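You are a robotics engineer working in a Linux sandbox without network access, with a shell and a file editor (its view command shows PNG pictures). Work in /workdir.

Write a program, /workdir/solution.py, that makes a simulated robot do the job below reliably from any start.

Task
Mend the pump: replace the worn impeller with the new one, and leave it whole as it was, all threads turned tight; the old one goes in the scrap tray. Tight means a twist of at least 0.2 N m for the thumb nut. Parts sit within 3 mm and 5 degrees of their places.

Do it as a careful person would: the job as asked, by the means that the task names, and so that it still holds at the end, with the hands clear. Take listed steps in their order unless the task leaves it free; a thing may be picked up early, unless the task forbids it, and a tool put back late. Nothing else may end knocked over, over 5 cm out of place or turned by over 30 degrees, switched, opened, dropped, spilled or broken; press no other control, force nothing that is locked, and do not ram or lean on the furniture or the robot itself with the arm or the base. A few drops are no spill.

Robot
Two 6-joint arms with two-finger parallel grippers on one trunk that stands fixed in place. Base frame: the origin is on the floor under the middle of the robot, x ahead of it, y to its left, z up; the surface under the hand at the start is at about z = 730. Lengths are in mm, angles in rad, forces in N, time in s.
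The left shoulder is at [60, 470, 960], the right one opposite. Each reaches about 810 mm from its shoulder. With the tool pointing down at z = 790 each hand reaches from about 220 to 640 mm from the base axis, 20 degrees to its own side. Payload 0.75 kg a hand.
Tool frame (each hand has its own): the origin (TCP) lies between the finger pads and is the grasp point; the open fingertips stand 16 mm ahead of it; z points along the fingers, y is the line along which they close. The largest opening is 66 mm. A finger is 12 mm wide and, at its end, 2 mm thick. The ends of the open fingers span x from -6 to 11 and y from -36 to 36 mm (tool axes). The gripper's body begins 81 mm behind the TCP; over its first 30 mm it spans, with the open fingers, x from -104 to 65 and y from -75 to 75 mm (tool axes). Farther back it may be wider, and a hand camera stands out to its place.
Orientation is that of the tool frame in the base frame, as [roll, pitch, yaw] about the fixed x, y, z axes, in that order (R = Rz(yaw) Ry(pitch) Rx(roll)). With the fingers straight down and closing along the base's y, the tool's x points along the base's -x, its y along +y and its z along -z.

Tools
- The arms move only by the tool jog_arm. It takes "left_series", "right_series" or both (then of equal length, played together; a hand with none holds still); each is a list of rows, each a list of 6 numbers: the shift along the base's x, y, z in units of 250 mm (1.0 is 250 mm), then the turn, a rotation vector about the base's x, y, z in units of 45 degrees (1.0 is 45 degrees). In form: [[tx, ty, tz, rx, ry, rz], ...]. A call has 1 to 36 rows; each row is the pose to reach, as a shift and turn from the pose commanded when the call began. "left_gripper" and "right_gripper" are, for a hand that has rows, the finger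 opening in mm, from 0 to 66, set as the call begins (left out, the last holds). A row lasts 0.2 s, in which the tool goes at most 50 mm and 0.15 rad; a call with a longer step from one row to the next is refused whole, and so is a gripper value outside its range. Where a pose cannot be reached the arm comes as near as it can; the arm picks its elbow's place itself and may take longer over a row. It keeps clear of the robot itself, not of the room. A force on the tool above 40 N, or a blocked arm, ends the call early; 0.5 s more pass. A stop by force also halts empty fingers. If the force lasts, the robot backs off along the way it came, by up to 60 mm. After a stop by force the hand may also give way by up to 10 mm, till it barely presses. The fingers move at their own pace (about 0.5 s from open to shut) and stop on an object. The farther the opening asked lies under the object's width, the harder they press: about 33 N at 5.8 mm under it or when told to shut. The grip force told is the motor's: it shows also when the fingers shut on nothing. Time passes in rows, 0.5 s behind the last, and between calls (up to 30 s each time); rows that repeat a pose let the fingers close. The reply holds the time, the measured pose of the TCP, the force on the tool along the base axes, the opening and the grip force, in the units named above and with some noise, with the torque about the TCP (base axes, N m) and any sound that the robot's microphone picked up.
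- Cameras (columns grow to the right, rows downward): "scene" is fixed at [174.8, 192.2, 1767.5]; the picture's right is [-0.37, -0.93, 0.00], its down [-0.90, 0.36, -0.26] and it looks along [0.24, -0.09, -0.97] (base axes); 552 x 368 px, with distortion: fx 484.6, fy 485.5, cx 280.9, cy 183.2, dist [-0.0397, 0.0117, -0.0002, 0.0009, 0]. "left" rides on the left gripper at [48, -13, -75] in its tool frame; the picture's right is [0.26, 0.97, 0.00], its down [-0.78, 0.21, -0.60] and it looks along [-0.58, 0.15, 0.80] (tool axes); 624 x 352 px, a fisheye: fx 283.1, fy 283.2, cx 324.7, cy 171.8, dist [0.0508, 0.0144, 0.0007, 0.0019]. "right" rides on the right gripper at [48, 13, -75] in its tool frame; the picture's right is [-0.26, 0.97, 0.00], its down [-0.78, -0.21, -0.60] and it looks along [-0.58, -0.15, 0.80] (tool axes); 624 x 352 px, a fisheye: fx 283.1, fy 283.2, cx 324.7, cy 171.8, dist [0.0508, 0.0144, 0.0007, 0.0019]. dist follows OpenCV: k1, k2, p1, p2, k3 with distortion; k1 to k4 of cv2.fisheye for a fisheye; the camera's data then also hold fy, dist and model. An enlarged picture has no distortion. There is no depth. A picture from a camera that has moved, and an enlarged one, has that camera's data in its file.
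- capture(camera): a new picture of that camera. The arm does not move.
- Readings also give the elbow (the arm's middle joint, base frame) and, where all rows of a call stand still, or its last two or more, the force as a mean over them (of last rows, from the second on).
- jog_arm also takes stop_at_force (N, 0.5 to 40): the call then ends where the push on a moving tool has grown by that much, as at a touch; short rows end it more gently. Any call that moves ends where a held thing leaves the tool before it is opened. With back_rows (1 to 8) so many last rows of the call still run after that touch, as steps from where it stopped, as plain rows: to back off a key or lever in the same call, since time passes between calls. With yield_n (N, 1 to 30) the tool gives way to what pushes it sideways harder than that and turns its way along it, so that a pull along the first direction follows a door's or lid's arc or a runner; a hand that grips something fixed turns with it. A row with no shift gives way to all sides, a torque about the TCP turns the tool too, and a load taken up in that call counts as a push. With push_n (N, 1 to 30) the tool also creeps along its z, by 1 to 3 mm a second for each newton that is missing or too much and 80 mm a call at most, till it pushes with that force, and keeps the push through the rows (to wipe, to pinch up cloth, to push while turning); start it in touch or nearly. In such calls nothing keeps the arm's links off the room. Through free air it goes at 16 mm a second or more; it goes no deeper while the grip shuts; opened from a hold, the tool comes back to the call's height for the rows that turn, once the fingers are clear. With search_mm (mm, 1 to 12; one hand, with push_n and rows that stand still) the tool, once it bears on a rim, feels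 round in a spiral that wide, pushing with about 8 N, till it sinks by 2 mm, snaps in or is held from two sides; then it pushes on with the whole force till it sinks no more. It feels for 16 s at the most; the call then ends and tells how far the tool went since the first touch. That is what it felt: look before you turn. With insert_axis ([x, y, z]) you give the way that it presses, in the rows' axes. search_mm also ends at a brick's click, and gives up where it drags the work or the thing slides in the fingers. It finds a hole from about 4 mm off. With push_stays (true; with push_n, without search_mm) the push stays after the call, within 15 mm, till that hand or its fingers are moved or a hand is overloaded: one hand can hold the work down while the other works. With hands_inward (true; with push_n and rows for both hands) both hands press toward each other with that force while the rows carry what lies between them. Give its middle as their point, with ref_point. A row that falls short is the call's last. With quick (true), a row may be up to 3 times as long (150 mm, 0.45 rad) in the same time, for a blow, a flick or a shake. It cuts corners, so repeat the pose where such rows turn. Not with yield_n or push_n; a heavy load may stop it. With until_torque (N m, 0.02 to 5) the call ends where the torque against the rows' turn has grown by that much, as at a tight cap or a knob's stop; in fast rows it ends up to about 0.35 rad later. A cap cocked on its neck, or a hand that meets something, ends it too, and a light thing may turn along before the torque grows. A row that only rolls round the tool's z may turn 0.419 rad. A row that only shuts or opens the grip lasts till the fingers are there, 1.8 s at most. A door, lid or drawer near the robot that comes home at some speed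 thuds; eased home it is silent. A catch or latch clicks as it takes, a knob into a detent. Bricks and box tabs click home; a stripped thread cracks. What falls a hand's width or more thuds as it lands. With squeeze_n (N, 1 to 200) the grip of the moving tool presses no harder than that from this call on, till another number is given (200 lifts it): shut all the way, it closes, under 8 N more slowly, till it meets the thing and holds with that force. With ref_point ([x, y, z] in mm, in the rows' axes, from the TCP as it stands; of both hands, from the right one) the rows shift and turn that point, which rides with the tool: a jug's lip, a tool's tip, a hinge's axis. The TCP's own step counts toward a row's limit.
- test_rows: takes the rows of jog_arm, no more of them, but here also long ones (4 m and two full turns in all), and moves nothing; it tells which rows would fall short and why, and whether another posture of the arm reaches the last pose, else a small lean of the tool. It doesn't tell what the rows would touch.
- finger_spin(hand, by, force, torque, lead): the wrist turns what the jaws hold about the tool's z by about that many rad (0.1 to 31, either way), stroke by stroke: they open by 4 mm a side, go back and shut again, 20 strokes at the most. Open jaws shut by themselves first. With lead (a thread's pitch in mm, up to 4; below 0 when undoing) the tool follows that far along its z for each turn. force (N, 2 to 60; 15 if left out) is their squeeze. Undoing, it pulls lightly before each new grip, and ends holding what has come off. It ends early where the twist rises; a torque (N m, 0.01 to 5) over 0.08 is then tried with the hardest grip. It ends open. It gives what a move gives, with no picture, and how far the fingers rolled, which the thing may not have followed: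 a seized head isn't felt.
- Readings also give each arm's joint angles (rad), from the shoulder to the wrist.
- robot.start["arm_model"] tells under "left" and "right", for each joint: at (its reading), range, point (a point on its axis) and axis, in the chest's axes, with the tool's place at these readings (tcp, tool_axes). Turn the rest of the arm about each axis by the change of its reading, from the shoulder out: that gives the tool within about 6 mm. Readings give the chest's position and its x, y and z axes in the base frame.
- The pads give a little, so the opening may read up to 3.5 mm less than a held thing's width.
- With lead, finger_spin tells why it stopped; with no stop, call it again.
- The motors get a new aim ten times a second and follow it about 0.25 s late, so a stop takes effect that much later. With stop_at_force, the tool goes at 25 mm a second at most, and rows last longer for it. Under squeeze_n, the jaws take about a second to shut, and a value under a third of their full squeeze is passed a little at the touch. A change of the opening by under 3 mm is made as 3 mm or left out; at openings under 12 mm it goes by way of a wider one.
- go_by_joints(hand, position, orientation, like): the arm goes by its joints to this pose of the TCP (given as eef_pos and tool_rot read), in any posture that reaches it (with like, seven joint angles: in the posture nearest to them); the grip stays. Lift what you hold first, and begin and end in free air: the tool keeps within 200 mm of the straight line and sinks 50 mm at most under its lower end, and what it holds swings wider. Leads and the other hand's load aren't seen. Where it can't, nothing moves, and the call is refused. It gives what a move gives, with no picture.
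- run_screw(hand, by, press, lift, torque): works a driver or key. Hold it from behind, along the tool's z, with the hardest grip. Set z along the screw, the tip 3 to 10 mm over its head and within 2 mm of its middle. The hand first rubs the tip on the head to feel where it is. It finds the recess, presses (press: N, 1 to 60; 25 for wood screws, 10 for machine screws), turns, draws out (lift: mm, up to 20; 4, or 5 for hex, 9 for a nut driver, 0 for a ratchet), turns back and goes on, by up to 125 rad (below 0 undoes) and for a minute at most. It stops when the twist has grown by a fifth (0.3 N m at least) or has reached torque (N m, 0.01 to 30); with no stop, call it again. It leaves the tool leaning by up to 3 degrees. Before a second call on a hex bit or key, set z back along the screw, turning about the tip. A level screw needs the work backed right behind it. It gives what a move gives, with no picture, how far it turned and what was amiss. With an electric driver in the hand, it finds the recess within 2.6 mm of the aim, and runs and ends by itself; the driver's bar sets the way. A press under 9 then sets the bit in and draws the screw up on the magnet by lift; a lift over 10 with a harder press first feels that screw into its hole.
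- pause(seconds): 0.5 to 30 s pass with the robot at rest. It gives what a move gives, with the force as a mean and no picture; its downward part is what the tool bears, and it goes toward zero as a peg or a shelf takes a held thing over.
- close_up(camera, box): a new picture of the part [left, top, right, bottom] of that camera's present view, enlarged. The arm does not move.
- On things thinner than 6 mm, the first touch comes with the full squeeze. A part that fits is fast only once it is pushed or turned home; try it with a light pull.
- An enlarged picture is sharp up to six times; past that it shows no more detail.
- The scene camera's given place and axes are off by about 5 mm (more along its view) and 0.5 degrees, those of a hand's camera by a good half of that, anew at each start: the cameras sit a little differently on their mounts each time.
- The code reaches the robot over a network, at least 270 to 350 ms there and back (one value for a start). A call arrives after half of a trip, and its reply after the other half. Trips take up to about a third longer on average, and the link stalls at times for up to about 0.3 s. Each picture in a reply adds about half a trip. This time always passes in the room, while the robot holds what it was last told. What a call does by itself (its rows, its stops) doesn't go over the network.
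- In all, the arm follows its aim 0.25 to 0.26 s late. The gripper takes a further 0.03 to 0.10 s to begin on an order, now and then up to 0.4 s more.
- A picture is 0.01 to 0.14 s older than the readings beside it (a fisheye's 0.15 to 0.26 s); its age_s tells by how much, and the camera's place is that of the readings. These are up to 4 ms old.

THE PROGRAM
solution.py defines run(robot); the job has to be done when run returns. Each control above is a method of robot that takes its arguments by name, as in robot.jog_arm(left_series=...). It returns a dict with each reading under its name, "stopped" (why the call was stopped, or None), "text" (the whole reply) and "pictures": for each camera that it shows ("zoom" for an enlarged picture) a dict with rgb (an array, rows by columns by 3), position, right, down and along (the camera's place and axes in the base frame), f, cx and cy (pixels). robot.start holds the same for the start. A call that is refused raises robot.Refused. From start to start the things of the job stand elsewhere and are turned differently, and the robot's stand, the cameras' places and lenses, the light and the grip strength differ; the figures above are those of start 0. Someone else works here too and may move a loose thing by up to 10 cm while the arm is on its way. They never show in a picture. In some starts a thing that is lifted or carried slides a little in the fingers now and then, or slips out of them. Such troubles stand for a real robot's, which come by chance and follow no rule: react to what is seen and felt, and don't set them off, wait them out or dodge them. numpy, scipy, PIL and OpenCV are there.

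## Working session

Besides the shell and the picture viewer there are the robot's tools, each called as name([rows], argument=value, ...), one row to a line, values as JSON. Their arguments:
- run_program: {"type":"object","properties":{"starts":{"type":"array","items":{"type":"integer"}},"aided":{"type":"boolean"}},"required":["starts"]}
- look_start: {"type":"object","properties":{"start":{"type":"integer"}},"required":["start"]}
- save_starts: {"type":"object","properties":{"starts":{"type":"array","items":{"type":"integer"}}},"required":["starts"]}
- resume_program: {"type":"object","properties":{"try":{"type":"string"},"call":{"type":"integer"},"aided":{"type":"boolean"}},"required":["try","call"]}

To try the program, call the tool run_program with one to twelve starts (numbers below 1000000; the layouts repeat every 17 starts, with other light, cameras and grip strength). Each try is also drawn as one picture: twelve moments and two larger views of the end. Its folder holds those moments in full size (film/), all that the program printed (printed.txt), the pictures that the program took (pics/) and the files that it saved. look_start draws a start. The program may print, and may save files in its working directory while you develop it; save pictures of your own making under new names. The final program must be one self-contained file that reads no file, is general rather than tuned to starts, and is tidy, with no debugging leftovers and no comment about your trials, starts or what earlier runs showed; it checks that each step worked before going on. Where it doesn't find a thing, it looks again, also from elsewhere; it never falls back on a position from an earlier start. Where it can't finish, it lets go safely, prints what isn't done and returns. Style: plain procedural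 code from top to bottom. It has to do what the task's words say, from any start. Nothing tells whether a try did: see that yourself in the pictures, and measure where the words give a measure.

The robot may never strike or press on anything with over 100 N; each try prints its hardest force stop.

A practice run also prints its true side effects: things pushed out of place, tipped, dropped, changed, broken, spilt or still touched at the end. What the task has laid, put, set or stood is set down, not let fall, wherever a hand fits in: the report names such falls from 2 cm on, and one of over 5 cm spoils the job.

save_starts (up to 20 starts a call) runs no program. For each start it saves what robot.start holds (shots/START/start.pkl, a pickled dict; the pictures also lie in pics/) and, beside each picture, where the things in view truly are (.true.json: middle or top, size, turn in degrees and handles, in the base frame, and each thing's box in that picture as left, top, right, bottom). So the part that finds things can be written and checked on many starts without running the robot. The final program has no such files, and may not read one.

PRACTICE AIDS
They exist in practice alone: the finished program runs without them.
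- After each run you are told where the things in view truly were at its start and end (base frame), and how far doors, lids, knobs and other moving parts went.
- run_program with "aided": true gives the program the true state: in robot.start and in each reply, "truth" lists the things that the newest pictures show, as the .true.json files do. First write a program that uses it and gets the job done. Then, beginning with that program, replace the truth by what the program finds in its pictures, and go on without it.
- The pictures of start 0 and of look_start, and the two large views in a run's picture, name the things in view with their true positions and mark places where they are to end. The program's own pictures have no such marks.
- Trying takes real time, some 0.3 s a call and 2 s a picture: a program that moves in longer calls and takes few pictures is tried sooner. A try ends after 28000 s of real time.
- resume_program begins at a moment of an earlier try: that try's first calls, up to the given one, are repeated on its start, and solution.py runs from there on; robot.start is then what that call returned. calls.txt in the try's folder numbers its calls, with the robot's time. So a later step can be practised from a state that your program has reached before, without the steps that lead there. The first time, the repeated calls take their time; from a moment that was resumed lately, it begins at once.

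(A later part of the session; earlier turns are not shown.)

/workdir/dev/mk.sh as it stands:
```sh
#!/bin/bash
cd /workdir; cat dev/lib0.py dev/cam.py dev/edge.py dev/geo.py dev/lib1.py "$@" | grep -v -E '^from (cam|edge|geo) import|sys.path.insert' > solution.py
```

```bash
cd /workdir; sed -n 1,260p src/p7*.py
```

```text
# ---------------------------------------------------------------- taking and putting

PINCH_AHEAD = 11.0
HOVER = 42.0
HAND_BODY = [box((-104, 65), (-75, 75), (-300, -81)), box((25, 78), (-38, 38), (-300, -62))]
HANDOVER = (-130, -100)
ENOUGH_ROOM = 5.0
MOST_LEAN = 0.66
RIM_LEAN = 0.8


def pinch_pose(point, heading, lean):
    """The tool's pose at which the ends of the fingers are on either side of the point."""
    return hand_pose(point, heading, lean) @ make_pose(-PINCH_AHEAD * UP)


def lean_for(arm, pose, heavy=False):
    """The lean with which the hand works easily on a part at the pose."""
    hand = hand_pose(pose[:3, 3] + 38 * UP, 0)
    return max(needed_lean(arm, hand, EASY_REACH), heavy * min(needed_lean(arm, hand, EASY_LADEN_REACH), 0.45))


def better_arm(bench, thing):
    return min((bench.left, bench.right), key=lambda arm: lean_for(arm, thing.pose))


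def obstacles(bench, part):
    """Points on all the other things, on the leaflet that leans behind the board, and over the robot's stand."""
    stand = [(x, y, TABLE_TOP + 40) for y in range(-480, 481, 30) for x in range(90, 211, 30)]
    return np.vstack([carried(bench.pump.pose, LEAFLET), stand, *map(top_points, others(bench, part))])


def clearance(pose, part, points):
    """How far the hand at this pose, opened for the part, stays from the points."""
    local = carried(inverse(pose), points)
    return min((local @ solid.planes[:, :3].T + solid.planes[:, 3]).max(1).min()
               for solid in HAND_BODY + make_fingers(part.width + 14).solids)


def worth_of_room(room, enough):
    """Room counts only up to enough, and a lack of it counts tenfold."""
    return min(room, 10 * room, enough)


def best_turn(arm, part, pose):
    """The hand's best heading, counted from outward. Gripped in line with its ears, a part cannot swing on them."""
    return has_ears(part) * wrapped(2 * (heading_of(pose) - bearing(arm, pose[:3, 3]))) / 2


def grip_pose(arm, bench, part, pose, lean):
    """How to hold the part when it has this pose: square to it, within reach and with room for the hand."""
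    point = carried(pose, (part.pinch + 6 * abs(lean)) * UP)
    outward, wish = bearing(arm, point), best_turn(arm, part, pose)
    if part.seated:
        return pinch_pose(point, outward + wish, lean)
    points, reach = obstacles(bench, part), EASY_LADEN_REACH if part.heavy else EASY_REACH

    def merit(turn):
        grip = pinch_pose(point, outward + turn, lean)
        return (worth_of_room(clearance(grip, part, points), 15) - 3 * abs(turn - wish)
                - 200 * needed_lean(arm, grip, reach + 3) - 100 * abs(grip[:3, 1] @ pose[:3, 2]))

    return pinch_pose(point, outward + max([wish, *np.arange(-2.2, 2.21, 0.2)], key=merit), lean)


def room_to_grip(arm, bench, part, lean):
    """The room that the hand has when it grips the part with this lean, as far as it matters."""
    if part.seated:
        return ENOUGH_ROOM
    return min(clearance(grip_pose(arm, bench, part, part.pose, lean), part, obstacles(bench, part)), ENOUGH_ROOM)


def turning_pose(arm, point, lean):
    """A pose of the hand that leans sideways, as the wrist swings most easily."""
    return pinch_pose(point, bearing(arm, point) + np.pi / 2, lean)


def turning_grip(arm, bench, part):
    """A grip of an overturned part from which the hand can swing it up as far as room and reach allow."""
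    point, points = middle_of(part) + 2 * UP, obstacles(bench, part)

    def merit(choice):
        grip = pinch_pose(point, bearing(arm, point) + choice[0], choice[1])
        axis = part.pose[:3, 2] @ grip[:3, :3]
        return (worth_of_room(clearance(grip, part, points), 10) - 200 * needed_lean(arm, grip, EASY_REACH)
                - 100 * max(abs(axis[1]), 0.1) - 6 * max(np.arccos(-axis[2]), MOST_LEAN) - abs(choice[0] - np.pi / 2))

    turn, lean = max(((turn, lean) for turn in np.arange(-1.5, 2.11, 0.1) for lean in (0, MOST_LEAN, -MOST_LEAN)
                      if turn > 1 or not lean), key=merit)
    return pinch_pose(point, bearing(arm, point) + turn, lean)


def is_apart(pose, other, distance):
    """Whether two poses differ by more than the distance, with a turn counted as the way of a fingertip."""
    return length(difference(pose, other) * [1, 1, 1, 20, 20, 20]) > distance


def travel(arm, bench, goal, opening=None):
    """Moves up, over and down to the goal, high enough to clear the pump where the way leads near it."""
    here = tool_pose(arm)
    line = np.linspace(here[:2, 3], goal[:2, 3], 20)
    if is_apart(raised(here, goal[2, 3] - here[2, 3]), goal, 12):
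        height = max(here[2, 3], goal[2, 3], BOARD_TOP + 72)
        if length(line - bench.pump.pose[:2, 3]).min() < 215:
            height = max(height, TRAVEL_HEIGHT)
        if height > here[2, 3] + 8:
            move(arm, raised(here, height - here[2, 3]), 25)
        if height > goal[2, 3] + 8:
            move(arm, raised(goal, height - goal[2, 3]), opening=opening)
    move(arm, goal, opening=opening)


def confirm(arm, bench, thing):
    if not sight(arm, bench, thing):
        bench.missing = thing
        raise RuntimeError("the %s is not where it was" % thing.name)


def approach(arm, bench, thing, goal_of, height):
    """Brings the hand to height over a goal that goes with the thing, and gives that goal as seen from there."""
    for _ in range(4):
        goal, before = goal_of(), altered(thing)
        travel(arm, bench, raised(goal, height), None if arm.held else 66)
        confirm(arm, bench, thing)
        if not is_apart(goal_of(), goal, 8):
            return goal_of()
        if not is_apart(thing.pose, before.pose, 4):
            return make_pose(middle_of(thing) - middle_of(before)) @ goal
    raise RuntimeError("the %s could not be approached" % thing.name)


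def check_grasp(arm, bench):
    """Measures how the held part lies between the fingers, where it may have slid."""
    part = arm.held
    view = look_closely(arm, part)
    result = best_fit(view, bench, part, [part.pose], IN_HAND)
    pinch = tool_pose(arm) @ make_pose(PINCH_AHEAD * UP)
    poses = [raised(part.pose, -drop) for drop in (0, 4, 8)]
    poses += [nudged(pinch, np.r_[0, 0, 0, swing * pinch[:3, 1]]) @ inverse(pinch) @ part.pose
              for swing in (0.13, -0.13, 0.26, -0.26)]
    slid = best_fit(view, bench, part, poses, SLID, max(result.share - 0.03, 0.6))
    turned = tilt_of(inverse(result.pose) @ slid.pose) > 0.04
    if slid.share > result.share + (-0.03 if turned else 0.1):
        result = slid
    if is_found(part, result):
        arm.grasp, part.pose = inverse(tool_pose(arm)) @ result.pose, result.pose


def release(arm, opening):
    """Opens the fingers and draws them up clear of the part."""
    arm.held = None
    set_fingers(arm, opening)
    here = tool_pose(arm)
    move(arm, raised(here, 12), 6, free=False)
    move(arm, raised(here, HOVER), 20, 66)


def is_near_seat(bench, part):
    return length((part.pose - bench.pump.pose @ part.seat)[:3, 3]) < 8 and tilt_of(part.pose) < 0.06


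def pick(arm, bench, part, destination):
    """Grips the part in a way that suits its destination too, and lifts it clear of what it is on."""
    def grip():
        if is_on_back(part):
            raise RuntimeError("the %s lies on its back" % part.name)
        if is_overturned(part):
            return turning_grip(arm, bench, part)
        lean = max(lean_for(arm, pose, part.heavy) for pose in (part.pose, destination))
        if room_to_grip(arm, bench, part, lean) < ENOUGH_ROOM:
            lean = max((lean, 0.2, -0.2, 0.4, -0.4), key=lambda lean: room_to_grip(arm, bench, part, lean))
        return grip_pose(arm, bench, part, part.pose, lean)

    goal = approach(arm, bench, part, grip, HOVER)
    opening = min(part.width + 13, 66)
    move(arm, raised(goal, 16), 20, opening)
    move(arm, goal, 6)
    if tool_pose(arm)[2, 3] > goal[2, 3] + 7:
        raise RuntimeError("something is in the way of the hand")
    settle(arm, goal)
    set_fingers(arm, 0)
    if not holds(arm, part):
        release(arm, opening)
        raise RuntimeError("the fingers missed the %s" % part.name)
    here, on_seat, on_pump = tool_pose(arm), is_near_seat(bench, part), part.pose[2, 3] > BOARD_TOP + 50
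    rise = 15 + on_pump * max(BOARD_TOP + part.entry - part.pose[2, 3], 0)
    arm.held, arm.grasp, part.seated = part, inverse(here) @ part.pose, False
    arm.grasp[1, 3] = 0
    move(arm, raised(here, rise), 5, free=False)
    if on_pump and (tool_pose(arm)[2, 3] < here[2, 3] + 4 or arm.force[2] < -10):
        move(arm, here, 5, free=False)
        part.seated = on_seat
        release(arm, opening)
        raise RuntimeError("the %s did not come off" % part.name)


def set_down(arm, bench, position):
    """Lowers the held part till it rests at the position, lets it go and sees that it is there."""
    part = arm.held
    check_grasp(arm, bench)
    goal = putting_pose(arm, bench, position)
    move(arm, raised(goal, 27), 20)
    for height in (16, 7):
        move(arm, raised(goal, height), 4, free=False)
        if tool_pose(arm)[2, 3] > goal[2, 3] + height + 6.5:
            raise RuntimeError("something is in the way of the %s" % part.name)
    for depth in (2, 4, 6, 9, 12):
        move(arm, raised(goal, -depth), 4, free=False)
        if tool_pose(arm)[2, 3] > goal[2, 3] - depth + 1.5:
            break
    if not is_overturned(part):
        part.pose = upright([*part.pose[:2, 3], position[2]], heading_of(part.pose))
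    release(arm, min(part.width + 13, 66))
    confirm(arm, bench, part)


def putting_pose(arm, bench, position):
    """The tool's pose at which the held part stands at the position, or comes as near to upright as it can."""
    part, lean = arm.held, np.arctan2(-arm.grasp[0, 2], -arm.grasp[2, 2])
    if has_ears(part):
        return squared_pose(arm, upright(position, heading_of(bench.pump.pose)))
    if is_small(part) and abs(lean) > 0.5:
        return turning_pose(arm, position + part.width / 2 * UP, np.clip(lean, -MOST_LEAN, MOST_LEAN))
    hand = grip_pose(arm, bench, part, upright(position), lean)
    return upright(position, heading_of(hand @ arm.grasp)) @ inverse(arm.grasp)


def squared_pose(arm, pose):
    """The tool's pose at which the held part has this pose or its like, half a turn round, if that suits the wrist."""
    outward = circle(1, 1, bearing(arm, pose[:3, 3]))[0]
    return min((pose @ upright([0, 0, 0], turn) @ inverse(arm.grasp) for turn in (0, np.pi)),
               key=lambda tool: tool[:2, 0] @ outward)


def free_spot(bench, part, wish, arms):
    """A place on the board, near the wished one in the pump's frame, that is clear and in reach of the arms."""
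    def room_to_turn(spot):
        poses = [turning_pose(arms[0], spot + 10 * UP, lean) for lean in (-MOST_LEAN, MOST_LEAN)]
        return min(10, *(clearance(pose, part, points) for pose in poses))

    points = obstacles(bench, part)
    grid = np.mgrid[-175 + part.radius:min(136 - part.radius, 76):5, -310:311:5].reshape(2, -1).T
    spots = np.c_[carried(bench.pump.pose, grid @ np.eye(2, 3))[:, :2], np.full(len(grid), BOARD_TOP)]
    foot = top_points(altered(part, pose=upright([0, 0, 0], heading_of(bench.pump.pose))))
    foot = foot[ConvexHull(foot[:, :2]).vertices, :2]
    room = cKDTree(points[:, :2]).query(spots[:, None, :2] + foot)[0].min(1)
    cost = length(grid - wish) + 20 * (np.maximum(30 - room, 0) + np.maximum(145 - length(grid * [1, 0.81]), 0))
    for other in others(bench, part):
        cost += 1000 * (length(spots - other.pose[:3, 3]) < other.radius)
    for arm in arms:
        cost += 10 * np.maximum(length((spots - arm.points[1] - arm.shift)[:, :2]) - EASY_REACH + 15, 0)
    if is_small(part) and is_overturned(part):
        return max(spots[cost.argsort()[:1500]], key=room_to_turn)
    return spots[cost.argmin()]


def slanting_hand(arm, bench, part, centre, distance, sides):
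    """The best pose in which the hand leans toward the centre from a distance, with one finger over the other.

    sides says which finger may be on top. The wrist is either well bent, or straightens in the plane of the arm.
```

```bash
cd /workdir; sed -n 260,500p src/p7*.py; cat src/p8*.py
```

```text
    sides says which finger may be on top. The wrist is either well bent, or straightens in the plane of the arm.
    """
    points, ears, choices = obstacles(bench, part), has_ears(part) * part.pose[:3, 1], []
    for turn, side in ((turn, side) for turn in 0.12 * np.arange(-17, 18) for side in sides):
        heading = bearing(arm, centre) + turn
        way = np.r_[circle(1, 1, heading)[0], 0]
        pose = nudged(hand_pose(centre - distance * way, heading - side * np.pi / 2),
                      np.r_[0, 0, 0, RIM_LEAN * np.cross(way, UP)])
        bend, roll = joints_for(arm, pose)[4:]
        faults = [needed_lean(arm, pose, EASY_REACH), abs(way @ ears) - 0.8, abs(roll) - 2.5, bend - 1.8,
                  0.4 - bend if turn else 0]
        room = worth_of_room(clearance(pose, altered(part, width=18), points), 12)
        choices.append(Record(pose=pose, merit=room + 6 * min(bend, 0.6) - 400 * max(0, *faults)))
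    return max(choices, key=lambda choice: choice.merit)


def turn_over(bench, part, wish, arms):
    """Pinches the rim of a part that lies on its back, rolls the hand round, and lays it down on a free place."""
    def rim_grip(arm):
        grip = slanting_hand(arm, bench, part, part.pose[:3, 3] + 3.2 * UP, radius - 9, (1, -1))
        return grip if is_on_back(part) else Record(merit=-np.inf)

    def checked(choice):
        if choice.merit < -30:
            raise RuntimeError("the %s cannot be turned over here" % part.name)
        return choice.pose

    radius = part.solids[0].radius
    arm = max((bench.left, bench.right), key=lambda arm: rim_grip(arm).merit)
    take_over(bench, arm)
    position = free_spot(bench, part, wish, [arm, *arms])
    grip = approach(arm, bench, part, lambda: checked(rim_grip(arm)), HOVER)
    ahead = (2 * radius - 2) * np.array([np.sin(RIM_LEAN), np.cos(RIM_LEAN)])
    goal = checked(slanting_hand(arm, bench, part, position + ahead[1] * UP, ahead[0] - radius, [-np.sign(grip[2, 1])]))
    move(arm, grip @ make_pose(-26 * UP), 20, 32)
    move(arm, grip, 4)
    settle(arm, grip)
    move(arm, raised(grip, 60), 4, 0, free=False)
    move(arm, raised(grip, TRAVEL_HEIGHT + 40 - grip[2, 3]), 25)
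    travel(arm, bench, raised(goal, 25))
    move(arm, goal, 4, free=False)
    set_fingers(arm, 66)
    move(arm, goal @ make_pose(-40 * UP), 6, free=False)
    part.pose = upright(position)
    search(bench, part)


def park(arm, bench, part, wish, arms):
    """Takes the part and stands it on a free place of the board that these arms reach."""
    if is_on_back(part):
        turn_over(bench, part, wish, arms)
        return
    take_over(bench, arm)
    position = free_spot(bench, part, wish, arms)
    if not arm.held:
        pick(arm, bench, part, upright(position))
    travel(arm, bench, raised(putting_pose(arm, bench, position), 30))
    set_down(arm, bench, position)


def make_handy(arm, bench, part):
    """Sees that the part stands upright where this arm, with an empty hand, takes it easily."""
    def move_it(helper):
        wish = HANDOVER if helper is not arm else carried(inverse(bench.pump.pose), part.pose[:3, 3])[:2]
        park(helper, bench, part, wish, [helper, arm])

    if bench.arm.held:
        move_it(bench.arm)
    elif (lean_for(arm, part.pose) > 0.05 or tilt_of(part.pose) > 0.06
          or room_to_grip(arm, bench, part, 0) < ENOUGH_ROOM):
        move_it(bench.left if part.seated else better_arm(bench, part))
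    for _ in range(4):
        if is_overturned(part):
            move_it(arm)
    if is_overturned(part):
        raise RuntimeError("the %s does not stand up" % part.name)
    take_over(bench, arm)


# ---------------------------------------------------------------- fitting parts

def seating_pose(arm, bench):
    """The tool's pose at which the held part is on its seat."""
    part = arm.held
    seat = bench.pump.pose @ part.seat
    if has_ears(part):
        return squared_pose(arm, seat)
    hand = hand_pose(seat[:3, 3], bearing(arm, seat[:3, 3]), np.arcsin(-arm.grasp[0, 2]))
    return upright(seat[:3, 3], heading_of(hand @ arm.grasp)) @ inverse(arm.grasp)


def feel_for_hole(arm, goal, radius):
    """Slides the held part, which bears on a rim, once round the goal and back to it, twisting it to and fro."""
    twists = 0.005 * radius * has_ears(arm.held) * np.sin(1.1 * np.arange(12))
    changes = np.c_[circle(radius, 12, 4 * radius), np.zeros((12, 3)), twists]
    follow(arm, [joints_for(arm, nudged(goal, change), arm.joints) for change in [*changes, changes[0], np.zeros(6)]])


def work_down(arm, goal, slack, widest):
    """Lowers the held part to the goal; while it stays more than slack above that, feels round ever wider."""
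    move(arm, goal, 2, free=False)
    radius = 1.0
    while tool_pose(arm)[2, 3] > goal[2, 3] + slack:
        if radius > widest:
            raise RuntimeError("the %s did not go on" % arm.held.name)
        feel_for_hole(arm, goal, radius)
        radius += 0.5


def insert(arm, bench):
    """Lowers the held part over its shaft or studs down to its seat."""
    part = arm.held
    depth = part.entry - part.seat[2, 3]
    approach(arm, bench, bench.pump, lambda: seating_pose(arm, bench), depth + 14)
    check_grasp(arm, bench)
    goal = seating_pose(arm, bench)
    move(arm, raised(goal, depth + 3), 3)
    settle(arm, raised(goal, depth + 3), 0.35)
    work_down(arm, raised(goal, depth - 5), 2.5, 4)
    goal = nudged(goal, difference(tool_pose(arm), goal) * [1, 1, 0, 0, 0, 1])
    for height in (*np.arange(depth - 14, 2, -10), -2.5):
        work_down(arm, raised(goal, height), 5.3, 1)
    return goal


def press_home(arm, goal):
    """Pushes the held part harder and harder till it is heard to snap in."""
    for depth in range(4, 19, 2):
        if "snap" not in arm.heard:
            move(arm, raised(goal, -depth), 2, free=False)
    move(arm, goal, 3, free=False)
    if "snap" not in arm.heard:
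        raise RuntimeError("the %s did not snap in" % arm.held.name)


def is_on_seat(arm, bench, part):
    """Looks whether the part is where it belongs on the pump."""
    confirm(arm, bench, part)
    result = best_fit(look_closely(arm, part), bench, part, [part.pose], (0.7, 0.7, 4, 0.02, 0.02, 0.02))
    return is_found(part, result) and length((result.pose - part.pose)[:3, 3]) < 2.5


# ---------------------------------------------------------------- thumb nuts

NUT_OPEN, NUT_LIGHT = 32, 22
SNUG_TWIST, TIGHT_TWIST = 0.08, 0.31
LONG_STROKE, SHORT_STROKE = 2.85, 0.8


def reach_nut(arm, bench, nut):
    """Puts the open fingers round the nut. Gives the pose at which they cover its rim when it is down."""
    def grip():
        point = carried(bench.pump.pose, [*nut.seat[:2, 3], NUT_TIGHT + 11.5])
        return pinch_pose(point, bearing(arm, point), lean_for(arm, make_pose(point - 16 * UP)))

    goal = approach(arm, bench, nut, grip, HOVER)
    move(arm, raised(goal, 22), 20, NUT_OPEN)
    centre(arm, raised(goal, 0.6 * (nut.seat[2, 3] - NUT_TIGHT)))
    return goal


def centre(arm, goal):
    """Brings the hand exactly to the goal, and leaves it with an aim at which it stays while the wrist rolls."""
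    move(arm, goal, 6)
    settle(arm, goal)
    arm.trim[2:] = 0
    anchor(arm)


def strokes_for(goal, turns):
    """Strokes that make so many turns. A leant hand makes short ones, or its lower finger would catch on the bar."""
    stroke = LONG_STROKE if goal[2, 2] < -np.cos(0.09) else SHORT_STROKE
    return [stroke] * int(np.ceil(turns * np.pi / stroke))


def wind_up(arm, goal, start, turns):
    """Rolls the open fingers to a stroke's start, and keeps them at the rim of a nut that is so many turns up."""
    roll(arm, start, NUT_OPEN)
    here, wanted = tool_pose(arm), goal[:3, 3] + 0.6 * np.clip(turns, 0, NUT_FREE - NUT_TIGHT) * UP
    if length(here[:3, 3] - wanted) > 3.5:
        centre(arm, make_pose(wanted, here[:3, :3]))


def leave_nut(arm, bench, nut, goal, height):
    """Takes the fingers off the nut, whose foot is now at this height."""
    nut.seat[2, 3] = height
    put_pump(bench, bench.pump.pose)
    roll(arm, joints_for(arm, goal)[5], NUT_OPEN)
    move(arm, raised(goal, 22), 8, free=False)
    move(arm, raised(goal, HOVER), 20, 66)


def undo(arm, bench, nut):
    """Turns the nut back to the end of its thread, or two turns more. Short last strokes do not lever it off."""
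    goal, turns = reach_nut(arm, bench, nut), nut.seat[2, 3] - NUT_TIGHT
    for stroke in ([SHORT_STROKE] * 3 if turns else strokes_for(goal, 5.4)) + [SHORT_STROKE] * 5:
        wind_up(arm, goal, -stroke, turns)
        roll(arm, stroke, NUT_LIGHT if turns else 0)
        turns += stroke / np.pi
    leave_nut(arm, bench, nut, goal, NUT_FREE)


def pull_tight(arm, goal):
    """Turns the snug nut on in small steps with the hardest grip. Tells whether the twist was reached."""
    wind_up(arm, goal, 0.5, 0)
    set_fingers(arm, 0)
    twists = [0.0]
    for _ in range(16):
        roll(arm, arm.aim[5] - (0.06 if twists[-1] < TIGHT_TWIST else 0.01))
        twists.append(arm.torque[2])
        if min(twists[-2:]) > TIGHT_TWIST or len(twists) > 4 and max(twists) < SNUG_TWIST:
            break
    return min(twists[-2:]) > TIGHT_TWIST


def tighten(arm, bench, nut):
    """Starts the nut on its thread with short strokes, runs it down with long ones, and pulls it tight."""
    goal, turns = reach_nut(arm, bench, nut), NUT_FREE - NUT_TIGHT
    for _ in range(4):
        wind_up(arm, goal, SHORT_STROKE, turns)
        roll(arm, -SHORT_STROKE, NUT_LIGHT, 0.18)
    for stroke in strokes_for(goal, 10):
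        wind_up(arm, goal, stroke, turns - 1)
        set_fingers(arm, NUT_LIGHT)
        if arm.squeeze < 2.5:
            break
        snug = roll(arm, -stroke, step=0.18, until_torque=SNUG_TWIST if turns < 2.5 else TIGHT_TWIST)
        if snug and pull_tight(arm, goal):
            leave_nut(arm, bench, nut, goal, NUT_TIGHT)
            return
        turns -= stroke / np.pi
    leave_nut(arm, bench, nut, goal, NUT_FREE)
    nut.seated = False
    raise RuntimeError("the %s did not take its thread" % nut.name)


# ---------------------------------------------------------------- the steps of the job

def survey(bench):
    """Finds the things of the job and calibrates the left arm, which does the fine work."""
    for arm in (bench.right, bench.left):
        anchor(arm)
        rest(arm)
    for thing in (bench.pump, bench.tray, bench.new):
        if thing.pose is None:
            search(bench, thing)
    take_over(bench, bench.left)


def take_off(bench, part, wish):
    """Takes a part off the pump and stands it on the board."""
    if bench.left.held or part.pose[2, 3] > BOARD_TOP + 20:
        park(bench.left, bench, part, wish, [bench.left])


def take_off_nut(bench, nut, wish):
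    if not bench.left.held and is_near_seat(bench, nut):
        nut.seated = True
        undo(bench.left, bench, nut)
    take_off(bench, nut, wish)


def scrap(bench):
    """Lays the worn impeller in the middle of the tray."""
    tray, worn = bench.tray, bench.worn
    arm = better_arm(bench, tray)

    def over_tray():
        return hand_pose(tray.pose[:3, 3], bearing(arm, tray.pose[:3, 3]))

    def in_tray(back=0.0):
        pose = putting_pose(arm, bench, carried(tray.pose, 4 * UP))
        return nudged(pose, [*back * pose[:2, 0], 0, 0, 0, 0])

    make_handy(arm, bench, worn)
    approach(arm, bench, tray, over_tray, 150)
    pick(arm, bench, worn, tray.pose)
    approach(arm, bench, tray, lambda: in_tray(20), 65)
    move(arm, raised(in_tray(), 50))
    set_down(arm, bench, carried(tray.pose, 4 * UP))
    approach(arm, bench, tray, over_tray, 130)
    place = carried(inverse(tray.pose), worn.pose[:3, 3])
    if length(place[:2]) > 25 or place[2] > 9 or tilt_of(worn.pose) > 0.06:
        raise RuntimeError("the worn impeller is not well in the tray")


def install(bench, part):
    """Takes a part from the board and puts it on its seat."""
    arm = bench.left

    def over_seat():
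        seat = bench.pump.pose @ part.seat
        heading = bearing(arm, seat[:3, 3]) + best_turn(arm, part, seat)
        return pinch_pose(carried(seat, part.pinch * UP), heading, lean_for(arm, seat, part.heavy))

    if not part.seated:
        make_handy(arm, bench, part)
        if not is_small(part):
            approach(arm, bench, bench.pump, over_seat, 65)
        pick(arm, bench, part, bench.pump.pose @ part.seat)
        if is_overturned(part):
            raise RuntimeError("the %s has to be stood up first" % part.name)
        arm.heard = ""
        goal = insert(arm, bench)
        if part is bench.cap:
            press_home(arm, goal)
        part.seated = True
        release(arm, min(part.width + 9, 66))
        put_pump(bench, bench.pump.pose)
    else:
        travel(arm, bench, raised(over_seat(), HOVER), 66)
    if not is_on_seat(arm, bench, part):
        part.seated = False
        raise RuntimeError("the %s is not on its seat" % part.name)


def fasten(bench, nut):
    """Puts a thumb nut on its stud and turns it tight."""
    if not nut.seated:
        install(bench, nut)
    tighten(bench.left, bench, nut)
    if not is_on_seat(bench.left, bench, nut):
        raise RuntimeError("the %s is tight but not down" % nut.name)


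def recover(bench):
    """Frees the hand after a mishap, and looks for what has fallen or was moved."""
    arm = bench.arm
    if arm.held and not holds(arm, arm.held):
        bench.missing, arm.held = arm.held, None
        bench.missing.pose = upright([*bench.missing.pose[:2, 3], BOARD_TOP], heading_of(bench.missing.pose))
    if not arm.held:
        set_fingers(arm, np.clip(arm.width + 8, NUT_OPEN, 66))
    if tool_pose(arm)[2, 3] < TRAVEL_HEIGHT - 20:
        move(arm, raised(tool_pose(arm), 20), 5, free=False)
    lift(arm)
    if bench.missing:
        search(bench, bench.missing)
        if bench.missing.pose[2, 3] > BOARD_TOP + 50:
            sight(arm, bench, bench.pump)
        bench.missing = None


def attempt(bench, step, *arguments):
    """Does a step, and after a mishap does it again. Tells whether it got done."""
    for mishaps in range(8):
        try:
            if mishaps:
                recover(bench)
            step(bench, *arguments)
            return True
        except (RuntimeError, bench.robot.Refused) as trouble:
            print("Trouble: %s." % trouble)
    return False


def withdraw(bench):
    """Puts down what is still held and takes both hands away."""
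    arm = bench.arm
    if arm.held:
        park(arm, bench, arm.held, HANDOVER, [arm])
    rest(arm)


def run(robot):
    bench = make_bench(robot)
    right_nut, left_nut = bench.nuts
    steps = [("find the pump, the tray and the new impeller", survey),
             ("take off the right thumb nut", take_off_nut, right_nut, (-70, 180)),
             ("take off the left thumb nut", take_off_nut, left_nut, (0, 180)),
             ("take off the strainer", take_off, bench.strainer, (-80, 305)),
             ("take off the cover", take_off, bench.cover, (50, 305)),
             ("pull off the hub cap", take_off, bench.cap, (70, 180)),
             ("lay the worn impeller in the scrap tray", scrap),
             ("fit the new impeller", install, bench.new),
             ("press on the hub cap", install, bench.cap),
             ("fit the cover", install, bench.cover),
             ("fit the strainer", install, bench.strainer),
             ("tighten the right thumb nut", fasten, right_nut),
             ("tighten the left thumb nut", fasten, left_nut)]
    while steps and attempt(bench, *steps[0][1:]):
        steps.pop(0)
    bench.missing = None
    if not attempt(bench, withdraw):
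        print("The hands could not be taken clear.")
    print("Not done: %s." % "; ".join(step[0] for step in steps) if steps else "The pump is mended.")
```

```bash
cd /workdir; cat dev2/x19.py; cat dev2/t_cov.py; cat dev2/mk.sh; cat runs/055_start175/dev.txt | cut -c1-220 | head -120; cat /tmp/c.py
```

```text
CASES = {168: ('06', 'worn', (308, 0)), 175: ('06', 'worn', (304, 11)), 169: ('09', 'cover', (540, 200)), 173: ('09', 'cover', (520, 230))}
for _n in ('turn_over',): _traced(_n)
_move2, _slant = move, slanting_hand
def move(arm, goal, *a, **k):
    r = _move2(arm, goal, *a, **k); say('      joints', arm.joints)
    return r
def slanting_hand(arm, bench, part, centre, distance, sides):
    if len(sides) == 1 and DEV.again: sides = [-sides[0]]
    r = _slant(arm, bench, part, centre, distance, sides); say('  SLANT', arm.side, sides, '%.1f' % r.merit); return r
def experiment(robot):
    global RIM_LEAN
    st, name, place = CASES[CASE]
    bench = restore('/workdir/runs/049_start%d/state_%s.pkl' % (CASE, st), robot)
    arm, part = bench.left, getattr(bench, name)
    for a in (bench.left, bench.right):
        if a.side + '_tool_rot' in robot.start: take_readings(a, robot.start)
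    anchor(arm)
    part.seated = False; part.pose = upright([*place, BOARD_TOP]); bench.missing = part
    recover(bench)
    for k, (RIM_LEAN, wish) in enumerate(PLAN):
        DEV.again = k < len(PLAN) - 1
        ok = attempt(bench, turn_over, part, wish, [bench.left])
        print(RIM_LEAN, ok, bench.arm.side, p6(part.pose), '%.2f' % tilt_of(part.pose), tr(part.name))
        if not is_on_back(part): break
    rest(bench.arm); robot.capture(camera='scene')
run = dev_main(experiment)
exec(open('/workdir/dev2/off.py').read())
from multiprocessing import Pool
def job(a):
    run,st,name,angles,lam=a
    global RIM_LEAN; RIM_LEAN=lam
    _,B=pickle.load(open(run+'/state_%s.pkl'%st,'rb')); part=getattr(B,name); part.seated=False; out=[]
    R=part.solids[0].radius
    for ang in angles:
        for r in range(120,260,10):
            p=carried(B.pump.pose,np.r_[circle(r,1,np.radians(ang))[0],0]); part.pose=upright(p); part.pose=on_its_back(B,part)
            if length(obstacles(B,part)[:,:2]-p[:2]).min()>R+12: break
        ms=[]
        for arm in(B.left,B.right):
            g=slanting_hand(arm,B,part,part.pose[:3,3]+3.2*UP,R-9,(1,-1)); ms.append((g.merit,joints_for(arm,g.pose)[4]<0.38))
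        out.append('%d@%d:'%(ang,r)+'/'.join('%.0f%s'%(max(m,-99),'*' if i else '') for m,i in ms))
    return '%s %.1f %s %s '%(run[-3:],lam,np.round(B.pump.pose[:2,3]),name)+'  '.join(out)
if __name__=='__main__':
    J=[]
    for n in(153,154,155,156,158,161):
        for lam in(0.8,0.7):
            J+=[('runs/048_start%d'%n,'06','worn',(-170,-150,-135,-115,-90),lam)]
    for n in(153,155,156,158):
        J+=[('runs/048_start%d'%n,'09','cover',(30,60,90,120),0.8)]
    for r in Pool(2).imap(job,J): print(r)
#!/bin/bash
cd /workdir; cat src/p*.py dev2/wrap.py "$@" > solution.py; python3 -c "import ast;ast.parse(open('/workdir/solution.py').read())"
[200 478s] RECOVER
[201 480s]     fingers 32.4 F [ 2.8 -4.5  0.7] T [0.06 0.1  0.05] w 32.5 0
[201 480s] SEARCH worn impeller
[201 480s] SPOT_FROM_HAND left worn impeller
[202 482s]     move left (275.9 64.0 964.0 | h -62.1 tilt 0.0 0.0) off [ 0.95  1.92  0.44  0.07  0.   -0.21] F [-1.3  2.5 -1.8] T [-0.04 -0.02 -0.01] w 66.1 0
[202 482s]       joints [ 1.09  0.39  1.35 -0.06  1.41  0.01]
[203 482s]   fit 1 worn impeller share 0.32 n 28 (423.3 134.1 819.8 | h -0.2 tilt 0.0 0.0) moved [-0.94  6.79 -0.47 -0.01  0.   -0.  ] [(304.0, 11.0, 753.0, -5.0, 180)]
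[203 482s]   fit 2 worn impeller share 0.45 n 41 (421.9 133.4 821.5 | h -0.2 tilt -2.5 6.6) moved [-2.33  6.03  1.24 -6.59 -2.46 -0.05] [(304.0, 11.0, 753.0, -5.0, 180)]
[203 482s]   fit 3 worn impeller share 0.28 n 27 (423.3 123.1 820.0 | h -0.2 tilt -2.3 -12.1) moved [-1.   -4.87 -0.33 -2.14 -2.34 -0.28] [(304.0, 11.0, 753.0, -5.0, 180)]
[203 482s]   fit 4 worn impeller share 0.47 n 41 (423.8 133.0 820.1 | h -0.3 tilt -1.4 4.8) moved [  0.13   5.63  -0.21  -4.79 -15.71   0.55] [(304.0, 11.0, 753.0, -5.0, 180)]
[203 482s]   fit 5 worn impeller share 0.22 n 14 (425.0 121.3 820.3 | h -0.2 tilt -1.9 8.5) moved [ 0.73 -5.46 -0.01  5.77 -1.88  0.25] [(304.0, 11.0, 753.0, -5.0, 180)]
[203 482s]   fit 6 worn impeller share 0.51 n 41 (422.7 128.4 818.8 | h -0.8 tilt -6.1 -4.6) moved [-2.19  1.08 -1.51  4.66  8.25  0.02] [(304.0, 11.0, 753.0, -5.0, 180)]
[203 482s]   fit 7 worn impeller share 0.16 n 17 (422.0 137.6 821.0 | h -0.3 tilt 7.3 -23.5) moved [ -2.3    8.85   0.35 -10.01   7.17   2.16] [(304.0, 11.0, 753.0, -5.0, 180)]
[203 482s]   fit 8 worn impeller share 0.35 n 39 (415.8 130.5 822.0 | h -0.1 tilt 15.0 -12.8) moved [ -7.23   2.44   1.32  -4.2  -14.41  -0.96] [(304.0, 11.0, 753.0, -5.0, 180)]
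[203 482s]   fit 9 worn impeller share 0.30 n 28 (416.2 124.3 820.1 | h -0.2 tilt 18.9 10.1) moved [ -6.8   -2.3   -0.58   6.78 -10.43  -0.2 ] [(304.0, 11.0, 753.0, -5.0, 180)]
[203 482s]   fit 10 worn impeller share 0.24 n 19 (422.9 117.9 821.1 | h -0.2 tilt 1.3 26.2) moved [-1.31 -7.98  0.47  7.15  1.3  -0.35] [(304.0, 11.0, 753.0, -5.0, 180)]
[203 482s]   fit 11 worn impeller share 0.32 n 29 (419.8 120.4 819.2 | h -0.0 tilt -22.4 15.3) moved [-5.7  -6.18 -1.43  1.32  6.46 -0.49] [(304.0, 11.0, 753.0, -5.0, 180)]
[203 482s]   fit 12 worn impeller share 0.19 n 21 (425.7 124.6 821.5 | h -0.2 tilt -24.1 -25.5) moved [ 0.19 -3.45  0.8   9.73  3.4   3.1 ] [(304.0, 11.0, 753.0, -5.0, 180)]
[203 482s]   fit 13 worn impeller share 0.00 n 0 (424.3 127.3 764.0 | h -180.0 tilt 0.0 -0.0) moved [0. 0. 0. 0. 0. 0.] [(304.0, 11.0, 753.0, -5.0, 180)]
[203 482s]   fit 14 worn impeller share 0.38 n 59 (299.5 7.5 743.0 | h 0.5 tilt 0.0 0.0) moved [-4.54  2.84  0.95 -0.    0.    0.47] [(304.0, 11.0, 753.0, -5.0, 180)]
[203 482s]   fit 15 worn impeller share 0.39 n 39 (299.1 6.9 746.9 | h -4.3 tilt -6.6 14.5) moved [ -4.95   2.19   4.85 -14.41  -7.19  -4.3 ] [(304.0, 11.0, 753.0, -5.0, 180)]
[203 482s]   fit 16 worn impeller share 0.39 n 36 (302.1 7.0 743.6 | h -0.1 tilt -11.0 11.3) moved [ -1.9    1.7    1.49 -25.69 -11.12  -1.51] [(304.0, 11.0, 753.0, -5.0, 180)]
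[203 482s]   fit 17 worn impeller share 0.41 n 37 (298.8 4.6 742.8 | h -0.3 tilt -4.0 16.0) moved [ -4.57  -0.07   0.72 -16.22 -18.33   1.79] [(304.0, 11.0, 753.0, -5.0, 180)]
[203 482s]   fit 18 worn impeller share 0.38 n 35 (298.8 4.8 743.2 | h -0.1 tilt -4.5 16.0) moved [-5.21  0.73  1.12 -1.89 -4.58  0.52] [(304.0, 11.0, 753.0, -5.0, 180)]
[203 482s]   fit 19 worn impeller share 0.37 n 34 (302.1 7.1 743.6 | h -0.0 tilt -12.2 11.2) moved [ -2.51   2.38   1.49 -11.25   1.88  -1.42] [(304.0, 11.0, 753.0, -5.0, 180)]
[203 482s]   fit 20 worn impeller share 0.22 n 36 (300.3 24.5 742.5 | h 0.1 tilt -4.2 -40.8) moved [-3.67 18.42  0.03 11.11 -4.41 -1.3 ] [(304.0, 11.0, 753.0, -5.0, 180)]
[203 482s]   fit 21 worn impeller share 0.16 n 26 (284.3 14.4 741.6 | h -0.2 tilt 35.2 -15.0) moved [-18.44   8.93  -0.8   -0.59   8.64   1.27] [(304.0, 11.0, 753.0, -5.0, 180)]
[203 482s]   fit 22 worn impeller share 0.35 n 44 (299.0 3.6 740.5 | h 0.2 tilt -3.2 16.1) moved [ -3.82  -0.43  -1.98   1.24 -32.51   4.95] [(304.0, 11.0, 753.0, -5.0, 180)]
[203 482s]   fit 23 worn impeller share 0.21 n 33 (298.2 4.8 743.2 | h -0.4 tilt -19.4 36.7) moved [ -5.76   1.5    0.73  -7.04 -20.53   5.93] [(304.0, 11.0, 753.0, -5.0, 180)]
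[203 482s]   fit 24 worn impeller share 0.20 n 32 (302.5 7.4 743.1 | h 0.5 tilt -24.6 33.6) moved [ -2.73   3.43   0.66 -19.71   1.57  -5.04] [(304.0, 11.0, 753.0, -5.0, 180)]
[203 482s]   fit 25 worn impeller share 0.35 n 42 (302.6 6.7 742.2 | h 0.2 tilt -12.0 11.0) moved [ -2.6    1.31  -0.25 -27.82  17.66  -4.56] [(304.0, 11.0, 753.0, -5.0, 180)]
[203 482s]   fit 26 worn impeller share 0.95 n 128 (297.6 10.8 763.9 | h 179.9 tilt 0.0 -0.0) moved [-6.37  6.04 -0.08 -0.   -0.   -0.07] [(304.0, 11.0, 753.0, -5.0, 180)]
[203 482s] CHECKPOINT 00 call 203
[203 482s] TURN_OVER worn impeller
[203 482s]   SLANT left (1, -1) 8.5
[203 482s]   SLANT right (1, -1) -31.8
[203 482s]   SLANT left (1, -1) 8.5
[204 490s]     move left (283.4 38.3 964.7 | h -152.7 tilt 16.9 -32.8) off [-0.97 -0.72  4.92 -0.49 -0.28 -0.15] F [ 1.  -2.3  1.2] T [0.12 0.03 0.  ] w 66.1 0
[204 490s]       joints [ 1.11  0.11  1.91 -0.06  0.42 -1.55]
[205 493s]     move left (283.4 38.3 809.1 | h -152.7 tilt 16.9 -32.8) off [ 0.43  1.03 -0.67 -0.02 -0.08  0.35] F [ 0.6 -0.5  0. ] T [0.11 0.04 0.03] w 66.1 0
[205 493s]       joints [ 1.1   0.46  2.06  0.03 -0.07 -1.64]
[206 493s]   fit 27 worn impeller share 0.86 n 103 (298.4 9.6 764.0 | h 179.9 tilt 0.5 0.1) moved [ 0.74 -1.13  0.04  0.14 -0.5   0.01] [(304.0, 11.0, 753.0, -5.0, 180)]
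[206 493s]   SLANT left (1, -1) 7.9
[206 493s]   SLANT left (1, -1) 7.9
[206 493s]   SLANT left [np.float64(1.0)] 15.6
[207 496s]     move left (276.5 52.1 787.0 | h -152.7 tilt 16.9 -32.8) off [ 0.44 -0.66  1.42  0.07 -0.28 -0.03] F [ 0.8 -1.1 -1.4] T [ 0.06  0.   -0.03] w 31.9 0
[207 496s]       joints [ 1.1   0.49  2.11 -0.02 -0.15 -1.59]
[208 498s] TEXT left hand out of reach, approached as far as the arm can: row 5 (row 5: the arm would meet the robot's body; short by 5.0 mm and 0.0 rad)
[209 499s] TROUBLE in turn_over the left arm fell short: out of reach
[209 499s] RECOVER
[210 500s]     fingers 39.9 F [-1.1  0.3 -1.4] T [-0.11 -0.03  0.  ] w 40.0 0
[211 503s]     move left (279.9 43.5 796.9 | h -153.1 tilt 16.7 -32.9) off [ 1.09 -0.45  0.43  0.09 -0.17  0.02] F [ 0.9 -1.6 -0.6] T [0.13 0.06 0.01] w 40.0 0
[211 503s]       joints [ 1.1   0.48  2.07 -0.06 -0.1  -1.56]
[212 506s]     move left (281.0 43.1 924.0 | h -153.0 tilt 16.9 -32.8) off [ 0.33 -0.18  1.14 -0.04 -0.13  0.22] F [ 0.  -1.6 -0.9] T [-0.01 -0.01  0.01] w 40.0 0
[212 506s]       joints [ 1.1   0.17  1.99 -0.07  0.28 -1.54]
[212 506s] TURN_OVER worn impeller
[212 506s]   SLANT left (1, -1) 7.9
[212 506s]   SLANT right (1, -1) -32.0
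[212 506s]   SLANT left (1, -1) 7.9
[213 509s]     move left (284.2 37.2 809.2 | h -152.7 tilt 16.9 -32.8) off [ 0.68 -0.54  1.42  0.05 -0.26 -0.2 ] F [ 0.  -0.2 -0.4] T [ 0.04  0.02 -0.02] w 66.1 0
[213 509s]       joints [ 1.1   0.46  2.04 -0.02 -0.05 -1.59]
[214 509s]   fit 28 worn impeller share 0.86 n 101 (298.6 9.7 764.1 | h 179.9 tilt 0.3 0.1) moved [ 0.23  0.09  0.1  -0.    0.19 -0.01] [(304.0, 11.0, 753.0, -5.0, 180)]
[214 509s]   SLANT left (1, -1) 8.0
[214 509s]   SLANT left (1, -1) 8.0
[214 509s]   SLANT left [np.float64(1.0)] 15.6
[215 512s]     move left (276.7 52.1 787.1 | h -152.7 tilt 16.9 -32.8) off [ 0.56 -0.71  0.47 -0.1   0.02 -0.18] F [ 0.2 -0.9 -0.7] T [ 0.   -0.02  0.01] w 31.9 0
[215 512s]       joints [ 1.1   0.49  2.11 -0.08 -0.15 -1.54]
[216 514s] TEXT left hand out of reach, approached as far as the arm can: row 5 (row 5: the arm would meet the robot's body; short by 5.0 mm and 0.0 rad)
[217 515s] TROUBLE in turn_over the left arm fell short: out of reach
[217 515s] RECOVER
[218 517s]     fingers 39.9 F [-0.8 -0.1 -1.9] T [-0.13 -0.09  0.  ] w 40.0 0
[219 519s]     move left (281.7 44.3 796.8 | h -152.7 tilt 17.1 -32.9) off [ 0.55 -1.04  1.34 -0.19 -0.26 -0.09] F [ 0.9 -1.9 -0.5] T [-0.03 -0.04 -0.01] w 40.0 0
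[219 519s]       joints [ 1.1   0.48  2.08 -0.04 -0.12 -1.58]
[220 522s]     move left (282.2 43.3 924.0 | h -152.7 tilt 17.2 -33.1) off [-1.86 -0.44  1.07 -0.    0.02 -0.29] F [-1.2 -0.2 -1.4] T [-0.01 -0.06 -0.03] w 40.0 0
[220 522s]       joints [ 1.1   0.17  2.   -0.06  0.27 -1.56]
[220 522s] TURN_OVER worn impeller
[220 522s]   SLANT left (1, -1) 8.0
[220 522s]   SLANT right (1, -1) -30.2
[220 522s]   SLANT left (1, -1) 8.0
[221 525s]     move left (284.4 37.3 809.3 | h -152.7 tilt 16.9 -32.8) off [ 1.31 -0.41  0.43 -0.15 -0.11  0.06] F [ 2.6 -2.1 -1.4] T [-0.01 -0.03  0.  ] w 66.1 0
[221 525s]       joints [ 1.1   0.46  2.04 -0.04 -0.06 -1.57]
[222 525s]   fit 29 worn impeller share 0.86 n 100 (298.5 9.8 763.9 | h 179.9 tilt 0.3 0.2) moved [-0.12  0.12 -0.2   0.09  0.04  0.  ] [(304.0, 11.0, 753.0, -5.0, 180)]
[222 525s]   SLANT left (1, -1) 7.9
[222 525s]   SLANT left (1, -1) 7.9
[222 525s]   SLANT left [np.float64(1.0)] 15.6
[223 528s]     move left (276.6 52.3 786.9 | h -152.7 tilt 16.9 -32.8) off [ 0.61 -0.56 -0.46  0.03 -0.19 -0.04] F [ 1.  -1.2 -0.9] T [ 0.06  0.02 -0.04] w 31.9 0
[223 528s]       joints [ 1.1   0.49  2.11 -0.04 -0.16 -1.58]
[224 530s] TEXT left hand out of reach, approached as far as the arm can: row 5 (row 5: the arm would meet the robot's body; short by 6.0 mm and 0.0 rad)
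[225 531s] TROUBLE in turn_over the left arm fell short: out of reach
[225 531s] RECOVER
[226 533s]     fingers 39.9 F [ 0.5 -0.1 -1. ] T [-0.13 -0.08 -0.01] w 40.0 0
[227 535s]     move left (280.0 45.3 796.4 | h -152.8 tilt 16.9 -32.9) off [-0.67 -0.82  1.47 -0.29  0.03 -0.33] F [ 0.5 -1.8 -1. ] T [ 0.01 -0.01  0.01] w 40.0 0
[227 535s]       joints [ 1.1   0.47  2.09 -0.12 -0.12 -1.5 ]
[228 536s] TEXT left hand out of reach, approached as far as the arm can: row 3 (row 3: the arm can't take that pose from this posture; short by 4.0 mm and 0.0 rad)
[229 538s] TROUBLE in recover the left arm fell short: out of reach
[229 538s] RECOVER
[230 540s]     fingers 48.0 F [ 1.2 -1.7 -1.1] T [ 0.04 -0.01 -0.05] w 47.9 0
[231 542s]     move left (280.3 45.1 857.4 | h -153.1 tilt 17.1 -33.2) off [-0.7   1.01  0.98  0.05 -0.06  0.21] F [-0.9  0.8 -0.1] T [-0.05 -0.03 -0.02] w 47.9 0
[231 542s]       joints [ 1.1   0.31  2.08 -0.14  0.05 -1.48]
[232 544s]     move left (279.6 46.1 924.0 | h -152.9 tilt 17.2 -33.1) off [ 0.14  1.77  0.45  0.09 -0.24  0.31] F [0.4 0.2 0. ] T [ 0.04 -0.03 -0.03] w 47.9 0
[232 544s]       joints [ 1.1   0.16  2.02 -0.1   0.26 -1.51]
[232 544s] TURN_OVER worn impeller
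[232 544s]   SLANT left (1, -1) 7.9
[232 544s]   SLANT right (1, -1) -32.4
[232 544s]   SLANT left (1, -1) 7.9
[233 547s]     move left (284.3 37.4 809.1 | h -152.7 tilt 16.9 -32.8) off [-1.9  -0.97 -1.28  0.16  0.17 -0.1 ] F [-0.9  0.2 -1.6] T [-0.05 -0.01  0.01] w 66.1 0
[233 547s]       joints [ 1.11  0.46  2.04 -0.03 -0.06 -1.58]
[234 547s]   fit 30 worn impeller share 0.86 n 101 (298.7 9.8 763.9 | h 179.9 tilt 0.3 0.1) moved [ 0.22 -0.02  0.01 -0.13 -0.05 -0.  ] [(304.0, 11.0, 753.0, -5.0, 180)]
[234 547s]   SLANT left (1, -1) 7.8
[234 547s]   SLANT left (1, -1) 7.8
[234 547s]   SLANT left [np.float64(1.0)] 15.6
[235 550s]     move left (276.8 52.2 787.0 | h -152.7 tilt 17.0 -32.8) off [-0.03 -0.85 -0.19  0.08 -0.03  0.1 ] F [ 0.5 -0.3 -0.7] T [ 0.09  0.02 -0.04] w 31.9 0
[235 550s]       joints [ 1.1   0.49  2.11 -0.03 -0.15 -1.58]
[236 552s] TEXT left hand out of reach, approached as far as the arm can: row 5 (row 5: the arm would meet the robot's body; short by 6.0 mm and 0.0 rad)
[237 553s] TROUBLE in turn_over the left arm fell short: out of reach
[237 553s] RECOVER
[238 555s]     fingers 39.9 F [ 0.9  0.1 -1.8] T [-0.12 -0.05 -0.01] w 40.0 0
[239 557s]     move left (280.6 44.8 797.2 | h -152.9 tilt 17.0 -32.8) off [ 0.73  0.24  0.84 -0.05 -0.18 -0.15] F [-0.9  1.4 -0.2] T [ 0.03 -0.02 -0.04] w 40.0 0
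[239 557s]       joints [ 1.1   0.47  2.08 -0.05 -0.11 -1.58]
[240 560s]     move left (281.4 45.0 924.0 | h -153.1 tilt 17.1 -32.9) off [-0.28  1.39  0.52  0.03 -0.03  0.23] F [-1.8  1.4 -1.9] T [-0.05  0.01  0.04] w 40.0 0
CASE=175; PLAN=[(0.7,(-130,-110)),(0.7,(-140,30)),(0.7,(0,-150)),(0.8,(-130,-110)),(0.7,(-130,-110))]
```

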